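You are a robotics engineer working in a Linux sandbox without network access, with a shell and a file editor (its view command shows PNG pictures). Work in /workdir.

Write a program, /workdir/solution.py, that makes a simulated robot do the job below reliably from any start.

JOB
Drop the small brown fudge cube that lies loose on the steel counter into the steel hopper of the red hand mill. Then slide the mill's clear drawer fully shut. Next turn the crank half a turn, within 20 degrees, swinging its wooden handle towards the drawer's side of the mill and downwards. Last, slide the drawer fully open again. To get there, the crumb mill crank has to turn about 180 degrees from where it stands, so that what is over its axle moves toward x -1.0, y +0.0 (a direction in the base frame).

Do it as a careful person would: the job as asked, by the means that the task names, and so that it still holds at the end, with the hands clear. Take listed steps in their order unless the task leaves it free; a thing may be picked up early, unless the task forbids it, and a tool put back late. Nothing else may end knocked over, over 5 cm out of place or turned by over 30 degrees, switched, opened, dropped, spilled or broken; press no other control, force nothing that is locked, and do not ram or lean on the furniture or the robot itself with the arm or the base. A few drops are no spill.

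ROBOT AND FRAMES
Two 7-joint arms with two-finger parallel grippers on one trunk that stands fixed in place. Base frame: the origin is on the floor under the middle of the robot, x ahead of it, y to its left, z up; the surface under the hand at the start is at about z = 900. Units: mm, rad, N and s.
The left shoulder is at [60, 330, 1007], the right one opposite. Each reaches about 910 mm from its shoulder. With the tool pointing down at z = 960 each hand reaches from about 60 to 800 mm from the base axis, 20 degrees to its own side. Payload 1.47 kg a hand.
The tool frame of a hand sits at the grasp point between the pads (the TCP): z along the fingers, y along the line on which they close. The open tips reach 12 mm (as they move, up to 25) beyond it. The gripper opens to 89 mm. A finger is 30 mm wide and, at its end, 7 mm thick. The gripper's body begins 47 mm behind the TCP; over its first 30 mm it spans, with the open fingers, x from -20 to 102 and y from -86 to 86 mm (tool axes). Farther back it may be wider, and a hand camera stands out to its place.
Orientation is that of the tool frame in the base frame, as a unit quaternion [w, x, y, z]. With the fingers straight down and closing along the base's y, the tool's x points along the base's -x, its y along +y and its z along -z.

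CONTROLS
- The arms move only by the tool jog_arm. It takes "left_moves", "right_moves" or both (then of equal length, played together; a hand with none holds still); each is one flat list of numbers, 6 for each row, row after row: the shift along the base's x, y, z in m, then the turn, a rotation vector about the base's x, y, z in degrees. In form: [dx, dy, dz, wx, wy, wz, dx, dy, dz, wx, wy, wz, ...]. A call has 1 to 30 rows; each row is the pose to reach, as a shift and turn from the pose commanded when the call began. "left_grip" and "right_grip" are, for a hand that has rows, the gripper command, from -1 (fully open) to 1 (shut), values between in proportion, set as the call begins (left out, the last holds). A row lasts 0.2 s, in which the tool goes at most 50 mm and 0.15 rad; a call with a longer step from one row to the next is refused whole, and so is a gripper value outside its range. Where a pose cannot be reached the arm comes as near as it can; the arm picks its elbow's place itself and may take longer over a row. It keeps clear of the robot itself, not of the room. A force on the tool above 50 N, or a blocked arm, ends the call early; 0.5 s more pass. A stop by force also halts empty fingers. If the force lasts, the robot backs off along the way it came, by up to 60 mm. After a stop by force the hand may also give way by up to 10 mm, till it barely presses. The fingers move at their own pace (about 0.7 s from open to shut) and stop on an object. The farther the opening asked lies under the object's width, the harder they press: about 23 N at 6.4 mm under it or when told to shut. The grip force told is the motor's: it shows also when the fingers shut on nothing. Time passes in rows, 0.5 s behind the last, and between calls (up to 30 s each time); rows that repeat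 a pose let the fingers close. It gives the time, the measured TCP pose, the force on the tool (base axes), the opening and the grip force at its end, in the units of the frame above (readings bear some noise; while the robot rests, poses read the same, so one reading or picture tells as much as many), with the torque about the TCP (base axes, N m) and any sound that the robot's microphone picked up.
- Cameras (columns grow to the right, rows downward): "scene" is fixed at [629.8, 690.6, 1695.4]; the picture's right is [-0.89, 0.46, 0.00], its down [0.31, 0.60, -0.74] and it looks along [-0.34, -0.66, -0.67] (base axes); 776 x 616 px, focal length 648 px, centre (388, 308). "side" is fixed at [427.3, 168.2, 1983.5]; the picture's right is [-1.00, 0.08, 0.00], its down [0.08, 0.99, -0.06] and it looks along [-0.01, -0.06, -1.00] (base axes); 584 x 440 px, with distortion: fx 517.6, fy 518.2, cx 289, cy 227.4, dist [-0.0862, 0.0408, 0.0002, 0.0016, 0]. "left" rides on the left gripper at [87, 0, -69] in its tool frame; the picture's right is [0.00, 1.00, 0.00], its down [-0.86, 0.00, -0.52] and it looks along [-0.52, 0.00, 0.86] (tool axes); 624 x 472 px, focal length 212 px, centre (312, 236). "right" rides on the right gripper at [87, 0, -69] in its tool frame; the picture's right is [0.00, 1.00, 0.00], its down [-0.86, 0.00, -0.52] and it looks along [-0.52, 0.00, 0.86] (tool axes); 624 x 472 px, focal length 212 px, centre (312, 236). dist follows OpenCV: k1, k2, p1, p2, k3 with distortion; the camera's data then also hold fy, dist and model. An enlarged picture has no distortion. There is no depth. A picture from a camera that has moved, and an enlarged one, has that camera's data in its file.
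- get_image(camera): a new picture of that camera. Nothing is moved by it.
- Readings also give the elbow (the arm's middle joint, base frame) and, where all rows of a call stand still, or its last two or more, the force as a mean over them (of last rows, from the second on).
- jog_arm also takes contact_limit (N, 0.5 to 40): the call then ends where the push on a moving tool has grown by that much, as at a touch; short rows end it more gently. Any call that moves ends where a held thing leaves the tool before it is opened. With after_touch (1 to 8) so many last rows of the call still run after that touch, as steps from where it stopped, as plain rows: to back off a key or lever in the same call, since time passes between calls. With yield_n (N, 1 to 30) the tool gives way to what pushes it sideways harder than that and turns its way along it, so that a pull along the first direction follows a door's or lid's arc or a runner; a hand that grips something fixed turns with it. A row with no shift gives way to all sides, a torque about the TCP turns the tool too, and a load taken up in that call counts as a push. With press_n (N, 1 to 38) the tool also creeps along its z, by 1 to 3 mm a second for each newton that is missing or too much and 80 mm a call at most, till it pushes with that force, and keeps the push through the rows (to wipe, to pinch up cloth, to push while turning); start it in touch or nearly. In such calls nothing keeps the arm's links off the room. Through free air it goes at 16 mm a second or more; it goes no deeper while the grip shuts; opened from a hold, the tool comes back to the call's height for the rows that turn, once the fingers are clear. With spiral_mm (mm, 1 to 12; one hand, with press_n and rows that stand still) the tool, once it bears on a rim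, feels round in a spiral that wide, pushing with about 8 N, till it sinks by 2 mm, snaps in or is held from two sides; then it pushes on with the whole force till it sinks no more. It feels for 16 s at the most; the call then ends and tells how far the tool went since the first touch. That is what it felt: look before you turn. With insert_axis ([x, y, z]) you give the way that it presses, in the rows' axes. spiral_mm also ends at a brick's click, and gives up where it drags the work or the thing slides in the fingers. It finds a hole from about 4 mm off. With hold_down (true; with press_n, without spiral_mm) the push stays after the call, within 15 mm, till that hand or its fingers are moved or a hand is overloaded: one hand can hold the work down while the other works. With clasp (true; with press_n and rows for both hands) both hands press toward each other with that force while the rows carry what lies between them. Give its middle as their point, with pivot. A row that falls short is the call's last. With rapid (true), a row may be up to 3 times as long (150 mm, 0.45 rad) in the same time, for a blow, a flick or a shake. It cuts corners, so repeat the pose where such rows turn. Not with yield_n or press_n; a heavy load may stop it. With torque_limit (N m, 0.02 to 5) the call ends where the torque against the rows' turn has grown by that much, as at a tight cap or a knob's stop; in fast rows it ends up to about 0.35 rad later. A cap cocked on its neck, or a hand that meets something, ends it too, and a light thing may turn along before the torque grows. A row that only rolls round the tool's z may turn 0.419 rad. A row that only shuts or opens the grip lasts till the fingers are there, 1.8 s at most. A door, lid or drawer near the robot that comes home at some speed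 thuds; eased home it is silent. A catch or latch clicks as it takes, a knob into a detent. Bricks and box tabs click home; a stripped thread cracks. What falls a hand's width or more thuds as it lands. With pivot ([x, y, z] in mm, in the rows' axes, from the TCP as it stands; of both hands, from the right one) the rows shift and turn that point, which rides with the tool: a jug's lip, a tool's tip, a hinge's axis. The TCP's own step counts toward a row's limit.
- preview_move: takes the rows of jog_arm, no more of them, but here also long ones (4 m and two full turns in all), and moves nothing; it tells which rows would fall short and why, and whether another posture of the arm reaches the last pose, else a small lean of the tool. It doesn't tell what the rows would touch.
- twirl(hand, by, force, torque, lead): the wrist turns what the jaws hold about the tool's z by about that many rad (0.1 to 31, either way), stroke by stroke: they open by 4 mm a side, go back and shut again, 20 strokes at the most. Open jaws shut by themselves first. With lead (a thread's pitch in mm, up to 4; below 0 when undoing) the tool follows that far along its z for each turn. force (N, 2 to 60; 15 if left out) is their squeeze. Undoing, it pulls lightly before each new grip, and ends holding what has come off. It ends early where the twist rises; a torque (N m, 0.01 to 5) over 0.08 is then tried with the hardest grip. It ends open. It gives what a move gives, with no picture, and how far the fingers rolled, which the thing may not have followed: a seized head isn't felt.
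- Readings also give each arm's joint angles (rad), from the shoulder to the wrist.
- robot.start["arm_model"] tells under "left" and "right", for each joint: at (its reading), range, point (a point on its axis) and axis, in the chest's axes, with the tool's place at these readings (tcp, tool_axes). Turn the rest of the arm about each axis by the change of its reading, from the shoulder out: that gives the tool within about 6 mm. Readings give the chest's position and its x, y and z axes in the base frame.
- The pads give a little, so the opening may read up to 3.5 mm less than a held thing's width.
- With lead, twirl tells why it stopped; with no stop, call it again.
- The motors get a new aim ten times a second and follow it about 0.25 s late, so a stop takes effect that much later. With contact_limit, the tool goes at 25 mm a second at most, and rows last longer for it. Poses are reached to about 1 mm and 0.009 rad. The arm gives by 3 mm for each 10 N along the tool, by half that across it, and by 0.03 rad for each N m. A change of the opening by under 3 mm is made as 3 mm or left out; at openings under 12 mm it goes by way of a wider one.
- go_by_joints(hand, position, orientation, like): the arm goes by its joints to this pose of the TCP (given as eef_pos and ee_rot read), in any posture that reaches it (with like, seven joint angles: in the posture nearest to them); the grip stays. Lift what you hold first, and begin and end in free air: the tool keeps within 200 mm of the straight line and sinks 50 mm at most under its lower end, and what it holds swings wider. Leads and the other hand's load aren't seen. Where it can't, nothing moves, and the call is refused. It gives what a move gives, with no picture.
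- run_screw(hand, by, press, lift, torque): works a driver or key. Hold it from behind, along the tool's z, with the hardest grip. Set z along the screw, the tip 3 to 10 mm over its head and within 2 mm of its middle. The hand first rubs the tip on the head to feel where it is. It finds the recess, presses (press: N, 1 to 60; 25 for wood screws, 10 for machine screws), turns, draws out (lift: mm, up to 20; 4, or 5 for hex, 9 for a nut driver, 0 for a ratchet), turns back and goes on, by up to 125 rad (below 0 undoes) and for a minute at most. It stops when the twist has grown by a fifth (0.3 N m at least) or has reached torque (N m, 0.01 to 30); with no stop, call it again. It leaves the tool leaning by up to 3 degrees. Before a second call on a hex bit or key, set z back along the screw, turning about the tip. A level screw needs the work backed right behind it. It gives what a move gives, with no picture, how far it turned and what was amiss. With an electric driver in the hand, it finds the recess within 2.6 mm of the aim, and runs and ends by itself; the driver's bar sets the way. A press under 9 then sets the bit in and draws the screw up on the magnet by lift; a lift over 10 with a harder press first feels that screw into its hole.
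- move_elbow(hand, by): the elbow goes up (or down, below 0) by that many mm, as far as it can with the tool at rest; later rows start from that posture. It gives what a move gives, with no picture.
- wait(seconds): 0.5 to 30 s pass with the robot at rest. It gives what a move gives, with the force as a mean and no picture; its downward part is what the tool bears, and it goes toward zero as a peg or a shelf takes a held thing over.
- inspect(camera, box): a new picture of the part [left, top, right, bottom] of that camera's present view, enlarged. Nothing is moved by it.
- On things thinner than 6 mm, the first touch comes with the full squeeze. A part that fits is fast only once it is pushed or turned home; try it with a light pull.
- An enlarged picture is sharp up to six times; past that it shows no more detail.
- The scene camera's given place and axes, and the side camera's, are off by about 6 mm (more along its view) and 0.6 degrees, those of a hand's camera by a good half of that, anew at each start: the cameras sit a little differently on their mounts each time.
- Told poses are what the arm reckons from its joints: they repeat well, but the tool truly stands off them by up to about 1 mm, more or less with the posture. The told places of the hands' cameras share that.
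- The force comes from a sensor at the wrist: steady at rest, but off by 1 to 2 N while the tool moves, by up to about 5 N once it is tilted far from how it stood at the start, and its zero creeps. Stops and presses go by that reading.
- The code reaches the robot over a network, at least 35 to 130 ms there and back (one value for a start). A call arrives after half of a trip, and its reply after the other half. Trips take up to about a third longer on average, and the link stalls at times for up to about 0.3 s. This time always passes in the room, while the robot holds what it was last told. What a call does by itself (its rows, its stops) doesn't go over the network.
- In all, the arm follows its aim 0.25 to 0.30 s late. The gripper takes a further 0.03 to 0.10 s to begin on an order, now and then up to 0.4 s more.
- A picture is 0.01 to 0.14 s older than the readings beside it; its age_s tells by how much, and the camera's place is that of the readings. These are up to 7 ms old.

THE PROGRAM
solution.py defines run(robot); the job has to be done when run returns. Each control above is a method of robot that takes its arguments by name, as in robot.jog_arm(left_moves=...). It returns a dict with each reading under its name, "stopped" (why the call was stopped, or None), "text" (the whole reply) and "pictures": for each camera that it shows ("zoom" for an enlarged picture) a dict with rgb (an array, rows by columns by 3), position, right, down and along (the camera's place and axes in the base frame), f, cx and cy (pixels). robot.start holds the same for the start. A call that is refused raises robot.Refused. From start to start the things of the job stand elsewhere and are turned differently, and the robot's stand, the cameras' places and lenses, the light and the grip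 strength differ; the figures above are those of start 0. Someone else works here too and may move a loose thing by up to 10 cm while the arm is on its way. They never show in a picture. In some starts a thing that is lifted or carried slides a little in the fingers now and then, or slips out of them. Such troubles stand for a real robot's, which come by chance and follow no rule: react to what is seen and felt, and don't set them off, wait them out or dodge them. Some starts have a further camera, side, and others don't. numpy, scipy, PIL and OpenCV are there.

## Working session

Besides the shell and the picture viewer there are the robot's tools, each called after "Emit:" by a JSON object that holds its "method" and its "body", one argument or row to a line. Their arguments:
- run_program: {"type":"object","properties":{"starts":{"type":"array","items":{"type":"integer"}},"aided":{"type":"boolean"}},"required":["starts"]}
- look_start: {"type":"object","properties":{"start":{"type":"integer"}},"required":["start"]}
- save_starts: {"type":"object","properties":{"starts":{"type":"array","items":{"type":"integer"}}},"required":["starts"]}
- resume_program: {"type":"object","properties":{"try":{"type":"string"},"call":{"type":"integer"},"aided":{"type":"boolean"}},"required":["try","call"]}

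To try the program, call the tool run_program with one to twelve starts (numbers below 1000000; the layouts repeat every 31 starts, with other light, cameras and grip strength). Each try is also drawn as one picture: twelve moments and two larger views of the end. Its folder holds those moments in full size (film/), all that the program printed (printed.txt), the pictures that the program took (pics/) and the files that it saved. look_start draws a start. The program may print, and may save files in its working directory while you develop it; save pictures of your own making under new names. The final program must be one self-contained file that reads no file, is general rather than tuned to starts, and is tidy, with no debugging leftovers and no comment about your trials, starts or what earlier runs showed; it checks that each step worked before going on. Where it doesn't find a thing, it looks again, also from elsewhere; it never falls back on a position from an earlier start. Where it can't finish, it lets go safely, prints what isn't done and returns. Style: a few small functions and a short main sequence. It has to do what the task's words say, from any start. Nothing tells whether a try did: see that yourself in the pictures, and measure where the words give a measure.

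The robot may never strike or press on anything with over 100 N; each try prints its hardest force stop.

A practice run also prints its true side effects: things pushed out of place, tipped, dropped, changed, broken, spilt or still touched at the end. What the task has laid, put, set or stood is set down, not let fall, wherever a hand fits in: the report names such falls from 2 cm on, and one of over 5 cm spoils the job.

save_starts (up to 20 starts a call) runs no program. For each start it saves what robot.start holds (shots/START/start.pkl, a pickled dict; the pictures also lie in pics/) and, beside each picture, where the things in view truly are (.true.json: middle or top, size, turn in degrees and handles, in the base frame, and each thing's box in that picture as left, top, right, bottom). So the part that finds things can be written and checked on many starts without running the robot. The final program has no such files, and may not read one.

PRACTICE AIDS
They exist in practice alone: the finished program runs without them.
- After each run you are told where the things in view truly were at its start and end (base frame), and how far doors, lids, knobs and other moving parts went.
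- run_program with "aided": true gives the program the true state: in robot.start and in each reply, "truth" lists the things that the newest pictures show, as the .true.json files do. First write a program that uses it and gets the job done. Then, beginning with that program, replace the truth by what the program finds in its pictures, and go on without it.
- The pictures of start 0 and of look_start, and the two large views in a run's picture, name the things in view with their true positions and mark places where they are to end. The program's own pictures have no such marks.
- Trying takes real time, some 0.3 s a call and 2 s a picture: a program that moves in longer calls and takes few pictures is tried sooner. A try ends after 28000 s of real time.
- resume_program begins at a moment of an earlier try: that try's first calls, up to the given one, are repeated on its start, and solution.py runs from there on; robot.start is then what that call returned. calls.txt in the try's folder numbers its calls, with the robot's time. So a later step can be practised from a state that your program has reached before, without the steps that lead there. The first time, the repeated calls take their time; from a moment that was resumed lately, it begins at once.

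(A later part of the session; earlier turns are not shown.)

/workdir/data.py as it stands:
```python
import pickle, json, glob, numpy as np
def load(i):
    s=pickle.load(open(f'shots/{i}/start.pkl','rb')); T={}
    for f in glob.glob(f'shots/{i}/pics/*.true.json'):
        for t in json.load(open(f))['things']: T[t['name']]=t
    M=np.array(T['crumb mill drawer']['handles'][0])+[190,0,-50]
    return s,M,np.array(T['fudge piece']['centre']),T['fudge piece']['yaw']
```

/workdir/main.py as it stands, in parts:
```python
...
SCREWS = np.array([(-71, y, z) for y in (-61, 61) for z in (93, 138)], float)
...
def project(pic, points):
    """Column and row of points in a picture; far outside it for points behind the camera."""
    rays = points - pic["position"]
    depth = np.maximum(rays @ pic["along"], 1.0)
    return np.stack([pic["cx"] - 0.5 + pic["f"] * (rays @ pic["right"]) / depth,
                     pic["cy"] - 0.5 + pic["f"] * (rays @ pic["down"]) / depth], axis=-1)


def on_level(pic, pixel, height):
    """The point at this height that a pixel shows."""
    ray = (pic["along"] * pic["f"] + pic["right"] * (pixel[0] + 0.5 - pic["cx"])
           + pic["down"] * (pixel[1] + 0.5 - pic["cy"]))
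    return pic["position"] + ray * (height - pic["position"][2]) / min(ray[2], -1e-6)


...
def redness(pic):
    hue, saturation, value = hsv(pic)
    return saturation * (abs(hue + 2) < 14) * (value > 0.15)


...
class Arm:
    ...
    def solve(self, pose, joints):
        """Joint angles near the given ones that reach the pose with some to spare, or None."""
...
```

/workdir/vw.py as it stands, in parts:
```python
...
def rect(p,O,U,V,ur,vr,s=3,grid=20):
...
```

```bash
cd /workdir; cat >> data.py <<'E'
import cv2, os
def pic(path):
    d=json.load(open(path[:-4]+'.json')); p={k:(np.array(v) if isinstance(v,list) else v) for k,v in d.items()}
    p['rgb']=cv2.imread(path)[:,:,::-1].copy(); return p
def zooms(run): return [(f[-12:-9],pic(f)) for f in sorted(glob.glob(f'{run}/pics/*_zoom.png'))]
E
cat > t4.py <<'E'
from data import *; import main as m; from vw import *
Z=zooms('runs/010_start0'); print([(n,p['position'].round().tolist()) for n,p in Z])
M=np.array([530,120,900.])
o=[]
for k in (0,4):
    p=Z[k][1]; im=p['rgb'][:,:,::-1].copy()
    red=m.redness(p); per=p['f']/np.linalg.norm(M+m.SCREWS[0]-p['position'])
    disc=cv2.getStructuringElement(cv2.MORPH_ELLIPSE,(int(6*per)*2+1,)*2)
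    sp=cv2.GaussianBlur(cv2.morphologyEx(red,cv2.MORPH_BLACKHAT,disc),(0,0),2.2*per)
    for q in m.project(p,M+m.SCREWS): cv2.circle(im,np.int32(q),2,(0,255,0),-1)
    o.append(np.hstack([im,cv2.cvtColor(np.uint8(np.clip(red*255,0,255)),cv2.COLOR_GRAY2BGR),cv2.cvtColor(np.uint8(np.clip(sp*600,0,255)),cv2.COLOR_GRAY2BGR)]))
cv2.imwrite('v/a.png',np.vstack(o))
E
python3 t4.py
```

```text
[('005', [267.0, 155.0, 1241.0]), ('008', [362.0, 351.0, 1261.0]), ('011', [448.0, 354.0, 1081.0]), ('024', [524.0, 97.0, 1261.0]), ('028', [283.0, 160.0, 1241.0]), ('042', [313.0, 177.0, 1241.0]), ('052', [281.0, 158.0, 1241.0]), ('054', [401.0, -3.0, 1271.0]), ('066', [402.0, -2.0, 1270.0]), ('068', [282.0, 159.0, 1240.0]), ('075', [314.0, 177.0, 1241.0])]
```

View /workdir/v/a.png

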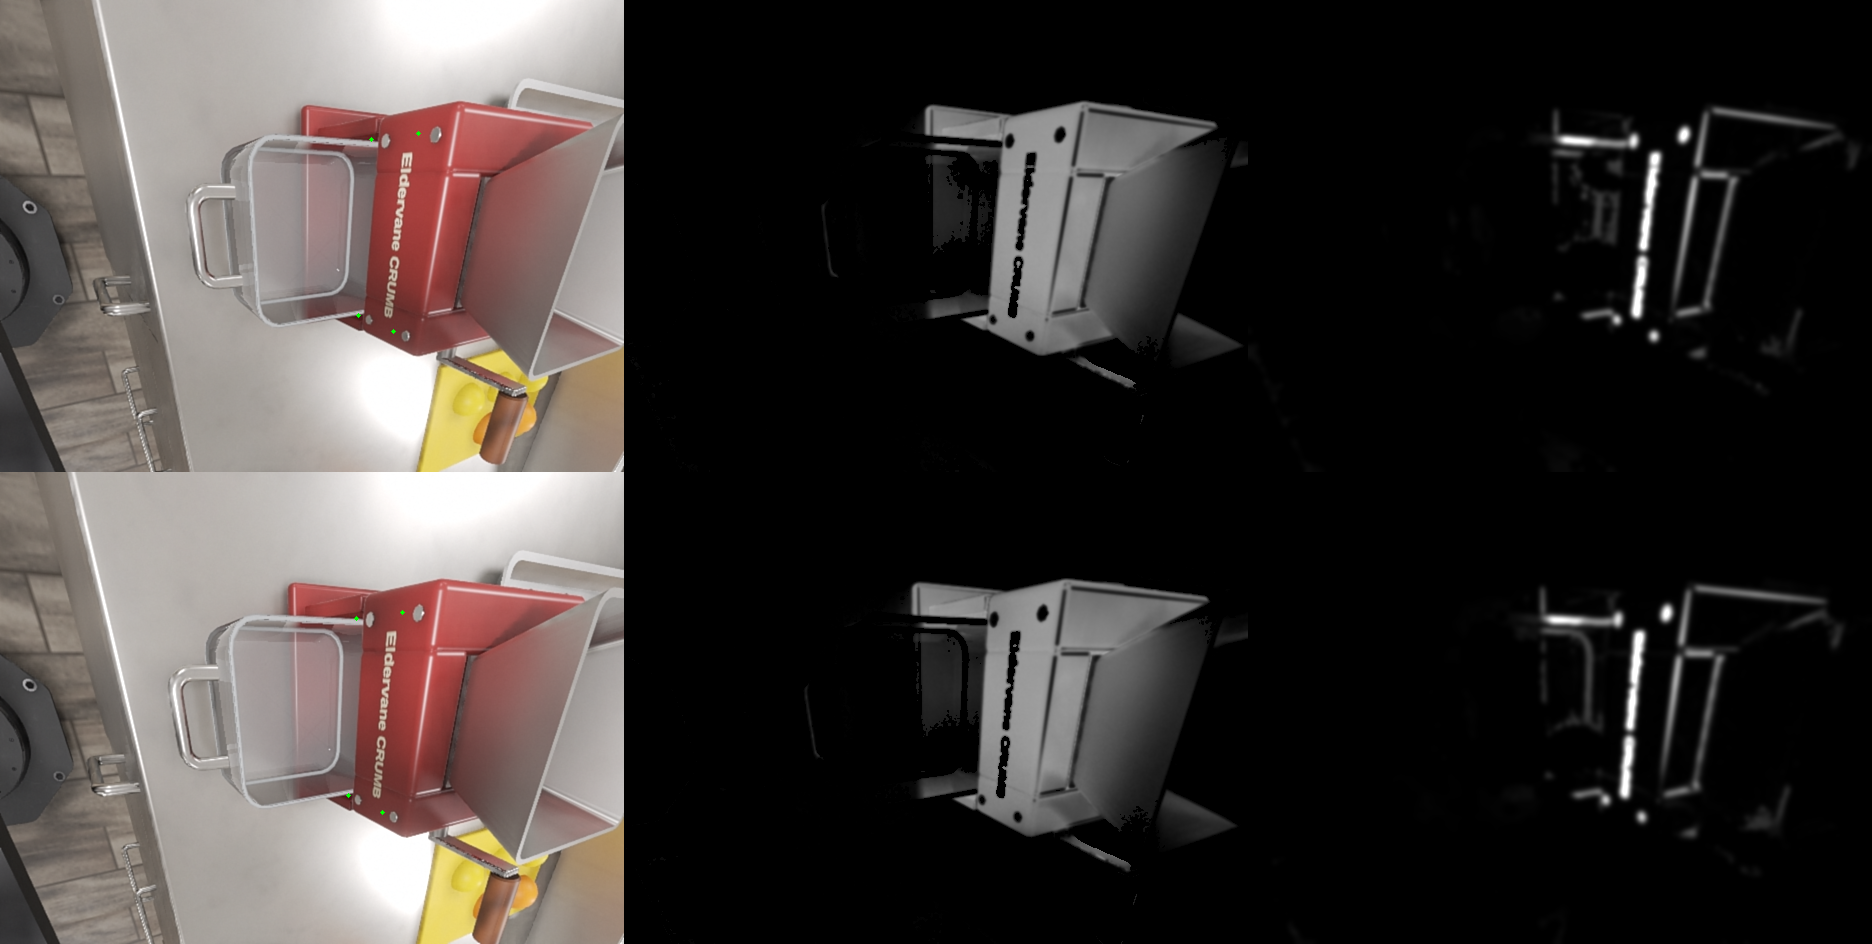

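```bash
cd /workdir; cat > t5.py <<'E'
from data import *; import main as m; from vw import *
np.set_printoptions(precision=1,suppress=True)
M=np.array([530,120,900.])
Z=zooms('runs/010_start0'); P=pickle.load(open('runs/003_start0/ex1.pkl','rb'))[1]
views=[Z[0][1],Z[4][1],Z[5][1],P[2][1],P[3][1],P[9][1],P[7][1]]
G=np.array([(-65,y,z) for y in(-61,61) for z in (100,145)],float)
from scipy.ndimage import center_of_mass
rays=[[] for _ in G]
for vi,p in enumerate(views[:6]):
    red=m.redness(p)
    for k,g in enumerate(G):
        q=m.project(p,M+g); per=p['f']/np.linalg.norm(M+g-p['position'])
        n,l,st,c=cv2.connectedComponentsWithStats(np.uint8(red<0.35),connectivity=4)
        ok=[i for i in range(1,n) if 15*per**2<st[i,4]<110*per**2 and np.linalg.norm(c[i]-q)<9*per]
        if ok:
            i=min(ok,key=lambda i:np.linalg.norm(c[i]-q)); d=m.on_level(p,c[i],900)-p['position']; d/=np.linalg.norm(d)
            rays[k].append((p['position']-M,d)); print(vi,k,p['position']-M+d*(-66-(p['position']-M)[0])/d[0], (p['position']-M))
for r in rays:
    A=sum(np.eye(3)-np.outer(d,d) for o,d in r); b=sum((np.eye(3)-np.outer(d,d))@o for o,d in r); print(len(r),np.linalg.solve(A,b))
p=P[7][1]; print(p['position']-M)
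X,Y,Zz=np.eye(3)
cv2.imwrite('v/a.png',np.hstack([rect(P[6][1],M+[0,0,155],Y,X,(-90,90),(-100,-40),4,10),rect(P[6][1],M+[0,0,8],Y,X,(-90,90),(-120,-60),4,10)]))
E
python3 t5.py
```

```text
0 0 [-66.  -63.  100.5] [-262.6   34.8  340.7]
0 1 [-66.  -62.9 146. ] [-262.6   34.8  340.7]
0 2 [-66.   60.2 101.3] [-262.6   34.8  340.7]
0 3 [-66.   60.  146.6] [-262.6   34.8  340.7]
1 1 [-66.  -63.3 145.2] [-247.4   39.5  340.6]
1 3 [-66.   60.4 145.9] [-247.4   39.5  340.6]
2 0 [-66.  -64.5  98.4] [-216.6   57.3  340.6]
2 1 [-66.  -64.1 144.5] [-216.6   57.3  340.6]
2 3 [-66.   59.8 145.9] [-216.6   57.3  340.6]
3 1 [-66.  -56.7 149.8] [-217.2    0.9  399.1]
3 3 [-66.   55.9 149.4] [-217.2    0.9  399.1]
4 0 [-66.  -61.1  97.2] [-308.2    0.2  216.1]
4 1 [-66.  -60.5 141.2] [-308.2    0.2  216.1]
4 2 [-66.   60.6  96. ] [-308.2    0.2  216.1]
4 3 [-66.   60.7 140.5] [-308.2    0.2  216.1]
5 1 [-66.  -55.7 139.4] [-187.4 -141.6  319.2]
5 3 [-66.   70.  139.6] [-187.4 -141.6  319.2]
3 [-65.2 -63.2  97.9]
6 [-67.7 -60.4 146. ]
2 [-59.3  61.7  92.9]
6 [-66.4  60.  144.9]
[-87.3   0.7 398.8]
```

```bash
cd /workdir && wc -l main.py && cat main.py
```

```text
632 main.py
"""Drop the fudge cube into the hand mill, shut the drawer, crank half a turn, open the drawer.

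Lengths are in mm and angles in degrees, but for joint angles (rad). The mill's frame stands on
the counter under the hopper, with the drawer on its -x side and the crank on its -y side.
"""
from collections import namedtuple
from itertools import product

import cv2
import numpy as np
from scipy.ndimage import map_coordinates
from scipy.optimize import minimize
from scipy.spatial.transform import Rotation

X, Y, Z = np.eye(3)
COUNTER = 900.0
TRAVEL_HEIGHT = COUNTER + 290
TRIES = 5

# The mill, in its own frame. Boxes are (lowest corner, highest corner).
BODY = [((-80, -80, 0), (80, 80, 10)), ((-70, -73, 0), (70, 73, 162)),
        ((-55, -60, 160), (-48, 60, 235)), ((48, -60, 160), (55, 60, 235)),
        ((-55, -60, 160), (55, -53, 235)), ((-55, 53, 160), (55, 60, 235))]
DRAWER = [((-197, -60, 0), (-70, 60, 78))]
CRANK = [((-12, -170, 115), (12, -73, 212))]
SCREWS = np.array([(-71, y, z) for y in (-61, 61) for z in (93, 138)], float)
RED_POINTS = np.array(list(product((-55, 0, 55), (-58, 0, 58), (20, 60, 100, 140))), float)
HOPPER_FLOOR = 165
BAR_SHUT, BAR_OPEN, BAR_HEIGHT = -100, -190, 50
AXLE_HEIGHT, CRANK_RADIUS, HANDLE_RADIUS, HANDLE_SPAN = 130, 70, 11, (-167, -103)
CUBE_SIZES = ((22, 22, 16), (22, 16, 22))

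# The hand, in the tool frame. Balls are (x, y, z, radius), with the fingers PICK_OPENING apart.
PICK_OPENING, HOOK_OPENING, FINGER_REACH = 38, 25, 24
CAMERA_PLACE = np.array([87, 0, -69])
VIEW_AHEAD = [132, 0, 492, 272]
FINGERS = np.array([(x, s * y, z, r) for s in (-1, 1) for x, y, z, r in (
    (-12, 23, 20, 4), (12, 23, 20, 4), (0, 26, 9, 9), (-7, 29, -18, 10), (7, 29, -18, 10))], float)
HAND = np.array([(x, s * y, z, r) for s in (-1, 1) for x, y, z, r in (
    (0, 45, -35, 9), (0, 60, -47, 9), (-12, 40, -56, 11), (12, 40, -56, 11), (0, 26, -74, 27),
    (0, 19, -108, 34), (0, 5, -150, 44), (0, 0, -195, 45), (0, 0, -250, 50),
    (-45, 7, -90, 16), (-45, 7, -110, 16), (60, 0, -103, 12), (94, 0, -78, 24))], float)

Cube = namedtuple("Cube", "match place yaw size")


class Setback(Exception):
    """A step did not go as it should; it may be tried again."""


# ---------------------------------------------------------------- geometry

def turn(axis, degrees):
    return Rotation.from_rotvec(np.radians(degrees) * np.asarray(axis, float))


def fingers_down(yaw):
    """The tool pointing down; at yaw 0 its camera is on the -x side, at -90 on the +y side."""
    return turn(Z, yaw) * turn(Y, 180)


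class Pose(namedtuple("Pose", "p r")):
    """A place and an orientation, in the base frame unless it is put into another with *."""

    def at(self, points):
        return self.p + np.asarray(points, float) @ self.r.as_matrix().T

    def local(self, points):
        return (points - self.p) @ self.r.as_matrix()

    def back(self, distance):
        return Pose(self.at([0, 0, -distance]), self.r)

    def raised(self):
        return Pose(np.r_[self.p[:2], max(self.p[2], TRAVEL_HEIGHT)], self.r)

    def __mul__(self, other):
        return Pose(self.at(other.p), self.r * other.r)


def holding(point, place, r):
    """The tool pose of orientation r that has this point of the tool frame at that place."""
    return Pose(np.asarray(place, float) - r.apply(point), r)


def steps_along(poses, step):
    """Evenly spaced poses on the straight lines from the first pose through the others."""
    steps = []
    for a, b in zip(poses, poses[1:]):
        shift, twist = b.p - a.p, (b.r * a.r.inv()).as_rotvec()
        count = int(max(np.linalg.norm(shift) / step, np.linalg.norm(twist) / 0.13)) + 1
        steps += [Pose(a.p + shift * k, Rotation.from_rotvec(twist * k) * a.r)
                  for k in np.arange(1, count + 1) / count]
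    return steps


def balls_at(pose, balls):
    return np.c_[pose.at(balls[:, :3]), balls[:, 3]]


def gap_to(mill, boxes, balls):
    """The least distance between these balls and these boxes of the mill."""
    low, high = np.array(boxes, float).transpose(1, 0, 2)
    centres = mill.local(balls[:, :3])[:, None]
    outside = np.linalg.norm(centres - np.clip(centres, low, high), axis=2)
    return (outside - balls[:, 3:]).min()


# ---------------------------------------------------------------- pictures

def project(pic, points):
    """Column and row of points in a picture; far outside it for points behind the camera."""
    rays = points - pic["position"]
    depth = np.maximum(rays @ pic["along"], 1.0)
    return np.stack([pic["cx"] - 0.5 + pic["f"] * (rays @ pic["right"]) / depth,
                     pic["cy"] - 0.5 + pic["f"] * (rays @ pic["down"]) / depth], axis=-1)


def on_level(pic, pixel, height):
    """The point at this height that a pixel shows."""
    ray = (pic["along"] * pic["f"] + pic["right"] * (pixel[0] + 0.5 - pic["cx"])
           + pic["down"] * (pixel[1] + 0.5 - pic["cy"]))
    return pic["position"] + ray * (height - pic["position"][2]) / min(ray[2], -1e-6)


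def sample(pic, image, points):
    return map_coordinates(image, np.moveaxis(project(pic, points)[..., ::-1], -1, 0), order=1)


def hsv(pic):
    """Hue (-180 to 180), saturation and brightness, with the greys' colour cast taken out."""
    rgb = cv2.GaussianBlur(pic["rgb"].astype(np.float32) / 255, (0, 0), 0.7)
    top, bottom = rgb.max(axis=2), rgb.min(axis=2)
    greys = rgb[(top - bottom < 0.2 * top) & (top > 0.3) & (top < 0.9)]
    if len(greys):
        cast = np.median(greys, axis=0)
        rgb *= cast.mean() / cast
    hue, saturation, value = cv2.split(cv2.cvtColor(rgb, cv2.COLOR_RGB2HSV))
    return (hue + 180) % 360 - 180, saturation, value


def redness(pic):
    hue, saturation, value = hsv(pic)
    return saturation * (abs(hue + 2) < 14) * (value > 0.15)


def brown(pic, least_saturation):
    hue, saturation, value = hsv(pic)
    return ((hue > 11) & (hue < 46) & (saturation > least_saturation) & (value > 0.1)).astype("uint8")


def outline_match(pic, mask, corners):
    """The mask's share inside the outline of a convex solid, less its share just outside."""
    hull = cv2.convexHull(project(pic, corners).astype(np.float32))[:, 0]
    middle = hull.mean(axis=0)
    side = int(min(1.5 * np.ptp(hull, axis=0).max(), 600)) + 3
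    patch = cv2.getRectSubPix(mask * 255, (side, side), tuple(middle)) / 255
    inner, outer = (cv2.fillConvexPoly(np.zeros((side, side), "uint8"),
                                       np.int32(16 * ((hull - middle) * k + (side - 1) / 2)), 1, shift=4) > 0
                    for k in (0.95, 1.45))
    ring = outer & ~inner
    return patch[inner].mean() - patch[ring].sum() / max(ring.sum(), 1)


def red_votes(pics, places):
    """For each place, how much of a mill standing there would look red in the pictures."""
    points = places[:, None] + RED_POINTS
    return sum(sample(pic, np.float32(redness(pic) > 0.4), points).mean(axis=1) for pic in pics)


def mill_roughly(pics):
    places = np.array(list(product(range(250, 950, 10), range(-600, 600, 10), [COUNTER])))
    votes = red_votes(pics, places)
    return Pose(places[votes > votes.max() - 0.05].mean(axis=0), turn(Z, 0)) if votes.max() > 0.4 else None


def mill_by_screws(pic, guess):
    """The mill's pose from the four bare screws in its red front, or None."""
    red = redness(pic)
    per_mm = pic["f"] / np.linalg.norm(guess.at(SCREWS[0]) - pic["position"])
    disc = cv2.getStructuringElement(cv2.MORPH_ELLIPSE, (int(6 * per_mm) * 2 + 1,) * 2)
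    spots = cv2.GaussianBlur(cv2.morphologyEx(red, cv2.MORPH_BLACKHAT, disc), (0, 0), 2.2 * per_mm)
    shifts = np.array(list(product(range(-110, 111, 2), range(-110, 111, 2), [0])))
    best = (0, None)
    for yaw in range(-30, 31, 2):
        scores = sample(pic, spots, guess.p + shifts[:, None] + turn(Z, yaw).apply(SCREWS)).min(axis=1)
        if scores.max() > best[0]:
            best = (scores.max(), np.r_[guess.p + shifts[scores.argmax()], yaw])
    print("screws", best)  # DEV
    if best[0] < 0.12:
        return None
    fit = minimize(lambda v: -sample(pic, spots, v[:3] + turn(Z, v[3]).apply(SCREWS)).sum(), best[1],
                   method="Nelder-Mead", options={"initial_simplex": best[1] + np.eye(5, 4)}).x
    print("mill", fit.round(1))  # DEV
    return Pose(np.r_[fit[:2], COUNTER], turn(Z, fit[3]))


def cube_corners(place, yaw, size):
    return place + turn(Z, yaw).apply(np.array(list(product((-0.5, 0.5), repeat=3))) * size)


def brown_blobs(pic, height):
    """The brown mask, and where its blobs of about the cube's area would lie at this height."""
    mask = cv2.morphologyEx(brown(pic, 0.36), cv2.MORPH_CLOSE, np.ones((3, 3), "uint8"))
    _, _, stats, centres = cv2.connectedComponentsWithStats(mask)
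    blobs = []
    for area, centre in zip(stats[1:, cv2.CC_STAT_AREA], centres[1:]):
        place = on_level(pic, centre, height)
        outline = cv2.convexHull(project(pic, cube_corners(place, 20, CUBE_SIZES[0])).astype(np.float32))
        if area > 15 and 0.3 < area / (cv2.contourArea(outline) + 1) < 1.8:
            blobs.append(centre)
    return mask, blobs


def cubes_in(pic, mill):
    """What could be the cube on the counter in this picture, the best match first."""
    mask, blobs = brown_blobs(pic, COUNTER + 8)
    cubes = []
    for centre in blobs:
        fits = []
        for size in CUBE_SIZES:
            place = on_level(pic, centre, COUNTER + size[2] / 2)
            if np.linalg.norm(place - mill.p) < 700 and abs(mill.local(place)[:2]).max() > 80:
                fits += [Cube(outline_match(pic, mask, cube_corners(place, yaw, size)), place, yaw, size)
                         for yaw in range(0, 90 if size[0] == size[1] else 180, 4)]
        cubes += sorted(fits, key=lambda cube: -cube.match)[:1]
    print("cubes", [(round(c.match, 2), c.place.round(1).tolist(), c.yaw, c.size[1]) for c in cubes if c.match > .4])  # DEV
    return sorted((cube for cube in cubes if cube.match > 0.5), key=lambda cube: -cube.match)


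def cube_in_hopper(pic, mill):
    _, blobs = brown_blobs(pic, COUNTER + HOPPER_FLOOR + 8)
    places = [mill.local(on_level(pic, centre, COUNTER + HOPPER_FLOOR + 8)) for centre in blobs]
    return any(abs(place[:2]).max() < 42 for place in places)


def on_crank_circle(angle, y):
    return AXLE_HEIGHT * Z + y * Y + turn(-Y, angle).apply(CRANK_RADIUS * Z)


def crank_angle(pic, mill):
    """How far the wooden handle stands from the top, towards the drawer's side, or None."""
    mask = brown(pic, 0.2)
    rim = np.array([turn(Y, a).apply(HANDLE_RADIUS * Z) for a in range(0, 360, 30)])
    match, angle = max((outline_match(pic, mask, mill.at(np.vstack(
        [on_crank_circle(angle, y) + rim for y in HANDLE_SPAN]))), angle) for angle in range(-90, 270, 2))
    print("crank", round(match, 2), angle)  # DEV
    return angle if match > 0.35 else None


def room_around(pic, cube):
    """A function that tells how far points are, seen from above, from anything but bare counter."""
    half = 160
    grid = np.stack(np.meshgrid(*[np.arange(-half, half + 1.0)] * 2, [-cube.size[2] / 2], indexing="ij"), -1)
    value = cv2.GaussianBlur(sample(pic, hsv(pic)[2], cube.place + grid[:, :, 0]), (0, 0), 1.5)
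    away = np.linalg.norm(grid[:, :, 0, :2], axis=2)
    bare = np.median(value[(away > 24) & (away < 45)])
    taken = ((value < 0.5 * bare) | (np.hypot(*np.gradient(value)) > 0.035 * bare)) & (away > 24)
    room = cv2.distanceTransform(np.uint8(~taken), cv2.DIST_L2, 5)
    return lambda points: map_coordinates(room, (points - cube.place)[:, :2].T + half, order=1)


# ---------------------------------------------------------------- one arm

class Arm:
    """One arm: its readings, its moves, and a model of its joints to check routes beforehand."""

    def __init__(self, robot, name):
        self.robot, self.name = robot, name
        self.side = 1 if name == "left" else -1
        model, chest = robot.start["arm_model"][name], np.array(robot.start["chest position"])
        self.model_angles, self.ranges = np.array(model["at"]), np.array(model["range"])
        self.points, self.axes = model["point"] + chest, np.array(model["axis"])
        self.model_tool = Pose(model["tcp"] + chest, Rotation.from_matrix(np.transpose(model["tool_axes"])))
        self.home = Pose(np.array([300, 330 * self.side, 1300.0]), fingers_down(90 * self.side))
        self.read(robot.start)

    def read(self, reply):
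        self.joints = np.array(reply[f"{self.name}_joint angles"])
        self.width, self.squeeze = reply[f"{self.name}_gripper_width"], reply[f"{self.name}_gripper_force"]
        self.pose = self.aim = Pose(np.array(reply[f"{self.name}_eef_pos"]),
                                    Rotation.from_quat(np.roll(reply[f"{self.name}_ee_rot"], -1)))
        print("  ", self.name[0], reply["t"], self.pose.p, "F", reply[f"{self.name}_ft_force"], "w", self.width, self.squeeze, "q", self.joints.round(2), (reply["stopped"] or "")[:90])  # DEV

    def look(self):
        return self.robot.inspect(camera=self.name, box=VIEW_AHEAD)["pictures"]["zoom"]

    def move(self, route, step=40, opening=None, touch=None):
        """Follow the route; with touch (N), only until so much push is felt. True if it got there."""
        options = {} if touch is None else {"contact_limit": touch}
        if opening is not None:
            options[f"{self.name}_grip"] = float(np.clip(1 - opening / 44.5, -1, 1))
        steps = steps_along([self.aim, *route], step)
        for first in range(0, len(steps), 30):
            rows = steps[first:first + 30]
            options[f"{self.name}_moves"] = [float(v) for row in rows for v in np.r_[
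                (row.p - self.aim.p) / 1000, (row.r * self.aim.r.inv()).as_rotvec(degrees=True)]]
            reply = self.robot.jog_arm(**options)
            self.read(reply)
            if reply["stopped"] or np.linalg.norm(self.pose.p - rows[-1].p) > 5:
                return False
            self.aim = rows[-1]
        return True

    def go(self, route, **options):
        if not self.move(route, **options):
            raise Setback(f"the {self.name} arm was stopped on its way")

    def grip(self, opening):
        self.move([self.aim] * 3, opening=opening)

    def park(self):
        """Rise over everything and go home, elbow up and with room for the wrist to turn."""
        if self.pose.p[2] < TRAVEL_HEIGHT - 10:
            upright = -self.pose.r.apply(Z)[2]
            self.move([self.aim.back((TRAVEL_HEIGHT - self.pose.p[2]) / max(upright, 0.5))])
        if np.linalg.norm(self.pose.p - self.home.p) > 10 or abs(self.joints[6] + 1.57) > 0.5:
            self.read(self.robot.go_by_joints(
                hand=self.name, position=self.home.p.tolist(),
                orientation=np.roll(self.home.r.as_quat(), 1).tolist(), like=[0, -0.4, 0, 1.4, 0, 2.2, -1.57]))

    def linkage(self, joints):
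        """The tool's pose, and a point on each joint's axis with its direction."""
        turns = Rotation.from_rotvec(self.axes * (joints - self.model_angles)[:, None]).as_matrix()
        r, shift, points, axes = np.eye(3), np.zeros(3), [], []
        for joint_turn, point, axis in zip(turns, self.points, self.axes):
            points.append(r @ point + shift)
            axes.append(r @ axis)
            r, shift = r @ joint_turn, shift + r @ (point - joint_turn @ point)
        return Pose(shift, Rotation.from_matrix(r)) * self.model_tool, np.array(points), np.array(axes)

    def solve(self, pose, joints):
        """Joint angles near the given ones that reach the pose with some to spare, or None."""
        for _ in range(12):
            tool, points, axes = self.linkage(joints)
            error = np.r_[(pose.p - tool.p) / 300, (pose.r * tool.r.inv()).as_rotvec()]
            if np.linalg.norm(error) < 0.003:
                spare = min((joints - self.ranges[:, 0]).min(), (self.ranges[:, 1] - joints).min())
                straight = joints[3] < 0.6 or joints[5] < 0.25
                return joints if spare > 0.15 and not straight else None
            jacobian = np.c_[np.cross(axes, tool.p - points) / 300, axes].T
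            joints = joints + jacobian.T @ np.linalg.solve(jacobian @ jacobian.T + 1e-3 * np.eye(6), error)
        return None

    def can_follow(self, route, mill, boxes):
        joints = self.joints
        for pose in steps_along([self.pose, *route], 30):
            joints = self.solve(pose, joints)
            if joints is None:
                return False
            points = self.linkage(joints)[1]
            forearm = np.c_[np.linspace(points[3], points[5], 6), np.full(6, 55)]
            if gap_to(mill, boxes, np.vstack([balls_at(pose, HAND), forearm])) < 4:
                return False
        return True

    def choose(self, routes, mill, boxes=BODY + DRAWER + CRANK):
        """The first of the routes that is within reach and keeps the arm clear of the mill, or None."""
        return next((route for route in routes if self.can_follow(route, mill, boxes)), None)

    def leaning(self, place, lean, yaw):
        """Fingers down, leant towards the shoulder; yaw turns the camera from there inwards."""
        away = place - self.points[0]
        bearing = np.degrees(np.arctan2(away[1], away[0]))
        return turn(Z, bearing) * turn(-Y, lean) * fingers_down(yaw * self.side)


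# ---------------------------------------------------------------- routes

def need(thing, lack):
    if thing is None:
        raise Setback(lack)
    return thing


def top_views(arm, place, distance):
    """Routes to poses from which the hand's camera looks down on a place."""
    for lean, yaw in product((0, 15, 30, 45), (90, 50, 130)):
        eye = place - distance * arm.leaning(place, lean / 3, yaw).apply(Z)
        r = arm.leaning(place, lean, yaw)
        yield [arm.pose.raised(), holding(CAMERA_PLACE - 25 * X, eye, r).raised()]


def front_views(arm, mill, eye):
    """Routes to poses with the hand's camera at this place of the mill's frame, looking ahead."""
    for lean in (30, 40, 20):
        yield [arm.pose.raised(), mill * holding(CAMERA_PLACE, eye, turn(-Y, lean) * fingers_down(-90))]


def grasp_pose(cube, yaw, tilt, roll):
    """Fingers astride the cube, their lowest corner just over the counter."""
    r = fingers_down(yaw) * turn(X, roll) * turn(Y, tilt)
    tips = r.apply([(x, y, FINGER_REACH) for x in (-15, 15) for y in (-26, 26)])
    pose = holding([-tilt / 4, 0, 17], cube.place, r)
    return Pose(np.r_[pose.p[:2], COUNTER + 3 - tips[:, 2].min()], r)


def pick_routes(arm, mill, cube, room):
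    """Routes down to the cube, the most upright and roomy first."""
    rated = []
    for quarter, tilt, roll in product(range(4), range(-40, 41, 10), (0, -10, 10)):
        grasp = grasp_pose(cube, cube.yaw + 90 * quarter, tilt, roll)
        high = grasp.back((TRAVEL_HEIGHT - grasp.p[2]) / -grasp.r.apply(Z)[2])
        balls = balls_at(grasp, np.vstack([FINGERS, HAND]))
        swept = np.vstack([balls + np.r_[(high.p - grasp.p) * k, 0] for k in np.linspace(0, 1, 15)])
        gap = gap_to(mill, BODY + DRAWER + CRANK, swept)
        low = balls[balls[:, 2] - balls[:, 3] < COUNTER + 70]
        crowding = np.clip(10 + low[:, 3] - room(low[:, :3]), 0, 25).sum()
        twist = (grasp.r * arm.home.r.inv()).magnitude()
        if gap > 4:
            cost = 0.15 * crowding - min(gap, 20) + 0.15 * abs(tilt) + 0.5 * abs(roll) + 0.5 * twist
            rated.append((cost, [arm.pose.raised(), high, grasp]))
    return [route for _, route in sorted(rated, key=lambda pair: pair[0])]


def carry_routes(arm, mill, side):
    """Routes up beside the mill, away from the open drawer, and down into the hopper's mouth."""
    yaws = sorted(range(0, 271, 30),
                  key=lambda yaw: (arm.leaning(mill.p, 0, yaw) * arm.pose.r.inv()).magnitude())
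    for lean, drop, out in product((0, 15, 30, 40), (18, 28), (160, 210)):
        for yaw in yaws:
            r = arm.leaning(mill.p, lean, yaw)
            inside = holding([0, 0, 19], mill.at([0, 0, HOPPER_FLOOR + 8 + drop]), r)
            above = Pose(inside.p + 45 * Z, r).back(40)
            yield [Pose(above.p + mill.r.apply(side * out * Y), r), above, inside]


def drawer_routes(mill, entry, end, height):
    """Routes that set one fingertip down at entry and slide it along the runner to end."""
    for lean in (40, 45, 35, 50):
        r = turn(-Y, lean) * fingers_down(-90)
        start, stop = (mill * holding([0, HOOK_OPENING / 2, FINGER_REACH], [x, 0, height], r)
                       for x in (entry, end))
        yield [start.back(45), start, stop, stop.back(70)]


def crank_routes(mill, start, end):
    """Routes on which the shut fingertips follow the handle round its circle, pushing it."""
    lag = 15 * np.sign(end - start)
    angles = [*np.linspace(start - 2 * lag, end - lag, int(abs(end - start) / 6) + 4), end - 1.7 * lag]
    for lean, slant in ((10, 40), (20, 35), (30, 30), (35, 25)):
        r = turn(-Y, lean) * turn(X, slant) * fingers_down(-90)
        arc = [mill * holding([-10.5, 0, 19.6], on_crank_circle(angle, -140), r) for angle in angles]
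        yield [arc[0].back(80), *arc, arc[-1].back(110)]


# ---------------------------------------------------------------- the job

class Job:
    def __init__(self, robot):
        self.robot = robot
        self.left, self.right = Arm(robot, "left"), Arm(robot, "right")
        self.overview = [pic for pic in robot.start["pictures"].values() if "dist" not in pic]
        self.mill = mill_roughly(self.overview)
        self.crank_goal = None

    def use(self, arm):
        (self.right if arm is self.left else self.left).park()
        return arm

    def park(self):
        self.left.park()
        self.right.park()

    def look_round(self, *cameras):
        return [self.robot.get_image(camera=name)["pictures"][name] for name in cameras]

    def locate_mill(self):
        """Find the mill afresh by its screws, from a second and third place if need be."""
        arm = self.use(self.right)
        for eye in ((-250, 40, 340), (-290, 0, 370), (-230, 90, 360)):
            route = self.mill and arm.choose(front_views(arm, self.mill, eye), self.mill)
            if route:
                arm.go(route)
                found = mill_by_screws(arm.look(), self.mill)
                if found:
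                    moved = np.linalg.norm(found.p - self.mill.p) > 40
                    self.mill = found
                    if not moved:
                        return found
                    continue
            self.mill = mill_roughly(self.look_round("scene", "left", "right")) or self.mill
        raise Setback("the mill was not found")

    def view_from_above(self, place, distance):
        for arm in sorted((self.left, self.right), key=lambda arm: np.linalg.norm(place - arm.points[0])):
            route = arm.choose(top_views(arm, place, distance), self.mill)
            if route:
                self.use(arm).go(route)
                return arm
        return None

    def hopper_is_fed(self):
        arm = self.view_from_above(self.mill.at([0, 0, HOPPER_FLOOR]), 195)
        return cube_in_hopper(need(arm, "the hopper is out of reach").look(), self.mill)

    def find_cube(self):
        """The cube as seen from above, with that picture: at the likely places first, then all round."""
        pics, self.overview = self.overview or self.look_round("scene", "left", "right"), None
        sightings = [cube for pic in pics for cube in cubes_in(pic, self.mill)]
        likely = sorted(sightings, key=lambda cube: -sum(
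            other.match ** 4 for other in sightings if np.linalg.norm(other.place - cube.place) < 30))
        places = [cube.place for cube in likely[:3]] + [self.mill.at([x, y, 8]) for x, y in (
            (-60, 190), (120, 170), (-100, 420), (-150, -170), (100, -170))]
        for _ in range(10):
            if not places:
                break
            place = places.pop(0)
            arm = self.view_from_above(place, 350)
            if arm:
                pic = arm.look()
                for cube in cubes_in(pic, self.mill)[:1] or cubes_in(*self.look_round(arm.name), self.mill)[:1]:
                    if np.linalg.norm(cube.place - place) > 45:
                        places.insert(0, cube.place)
                    elif cube.match > 0.65:
                        return cube, pic
        raise Setback("the cube was not found")

    def pick_cube(self):
        """Take the cube gently with an arm that also reaches the hopper; give the arm and the grasp."""
        cube, pic = self.find_cube()
        room = room_around(pic, cube)
        for arm in sorted((self.left, self.right), key=lambda arm: np.linalg.norm(cube.place - arm.points[0])):
            if arm.choose(([arm.pose.raised(), *route[1:]] for route in carry_routes(arm, self.mill, 1)), self.mill):
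                route = arm.choose(pick_routes(arm, self.mill, cube, room), self.mill)
                if route:
                    break
        else:
            raise Setback("no arm reaches both the cube and the hopper")
        grasp = route[-1]
        print("grasp", arm.name, grasp.p.round(1), grasp.r.apply(Z).round(2), grasp.r.apply(X).round(2))  # DEV
        self.use(arm).go([*route[:-1], grasp.back(85)], opening=PICK_OPENING)
        for seen in cubes_in(arm.look(), self.mill)[:1]:
            shift = (seen.place - cube.place) * [1, 1, 0]
            if np.linalg.norm(shift) < 12 and abs((seen.yaw - cube.yaw + 45) % 90 - 45) < 17:
                break
        else:
            raise Setback("the cube is no longer where it was")
        grasp = Pose(grasp.p + shift, grasp.r)
        arm.go([grasp.back(50)])
        arm.go([grasp], step=5, touch=5)
        for opening in (19.5, 13.5):
            arm.grip(opening)
            if arm.squeeze > 1.2:
                return arm, grasp
        arm.grip(PICK_OPENING)
        raise Setback("the fingers missed the cube")

    def feed_hopper(self):
        mill = self.locate_mill()
        if self.overview is None and self.hopper_is_fed():
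            return
        arm, grasp = self.pick_cube()
        arm.go([grasp.back(80)], step=20)
        route = arm.choose(carry_routes(arm, mill, np.sign(mill.local(grasp.p)[1])), mill)
        print("carry", route[-1].p.round(1), route[-1].r.apply(Z).round(2), route[-1].r.apply(X).round(2))  # DEV
        arm.go(route[:2], step=25)
        arm.go(route[2:], step=5, touch=6)
        arm.grip(34)
        arm.go([route[1]])
        if not self.hopper_is_fed():
            raise Setback("the cube is not in the hopper")

    def slide_drawer(self, entry, end, height):
        """Slide the drawer with one fingertip, and feel that it meets its stop where it should."""
        mill, arm = self.locate_mill(), self.right
        above, start, stop, away = need(arm.choose(drawer_routes(mill, entry, end, height), mill, BODY),
                                        "the drawer is out of reach")
        way = mill.r.apply(X) * np.sign(end - entry)
        arm.go([above], opening=HOOK_OPENING)
        arm.go([start], step=5, touch=5)
        arm.move([Pose(stop.p - 9 * way, stop.r)], step=5, touch=6)
        stopped = not arm.move([Pose(stop.p + 12 * way, stop.r)], step=0.8, touch=4)
        miss = (arm.pose.p - stop.p) @ way
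        print("drawer miss", round(miss, 1), stopped)  # DEV
        slack = Pose(stop.p + (miss - 5) * way, stop.r)
        arm.go([slack], step=2.5)
        arm.go([slack.back(70)], step=15)
        if not stopped or abs(miss) > 8:
            raise Setback("the drawer did not meet its stop")

    def shut_drawer(self):
        self.slide_drawer(BAR_OPEN - 24, BAR_SHUT - 8, BAR_HEIGHT - 12)

    def open_drawer(self):
        self.slide_drawer(BAR_SHUT + 18, BAR_OPEN + 11.5, BAR_HEIGHT - 6)

    def read_crank(self):
        for eye in ((-130, -120, 370), (-190, -130, 350)):
            route = self.right.choose(front_views(self.right, self.mill, eye), self.mill)
            if route:
                self.right.go(route)
                angle = crank_angle(self.right.look(), self.mill)
                if angle is not None:
                    return angle
        raise Setback("the crank's handle was not found")

    def turn_crank(self):
        mill, arm = self.locate_mill(), self.right
        angle = self.read_crank()
        if self.crank_goal is None:
            self.crank_goal = angle + 180
        if abs(angle - self.crank_goal) > 10:
            route = need(arm.choose(crank_routes(mill, angle, self.crank_goal), mill, BODY),
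                         "the crank is out of reach")
            arm.go(route[:1], opening=0)
            arm.go(route[1:2], step=5, touch=5)
            arm.go(route[2:-1], step=5, touch=12)
            arm.go(route[-1:])
            if abs(self.read_crank() - self.crank_goal) > 10:
                raise Setback("the crank is not at half a turn")


def succeeds(job, step):
    for _ in range(TRIES):
        try:
            step()
            return True
        except (Setback, job.robot.Refused) as trouble:
            print(f"{step.__name__}: {trouble}")
            job.park()
    return False


def run(robot):
    job = Job(robot)
    job.park()
    steps = [job.feed_hopper, job.shut_drawer, job.turn_crank, job.open_drawer]
    while steps and succeeds(job, steps[0]):
        steps.pop(0)
    job.park()
    print("Not done: " + ", ".join(step.__name__ for step in steps) if steps else "Done.")
```

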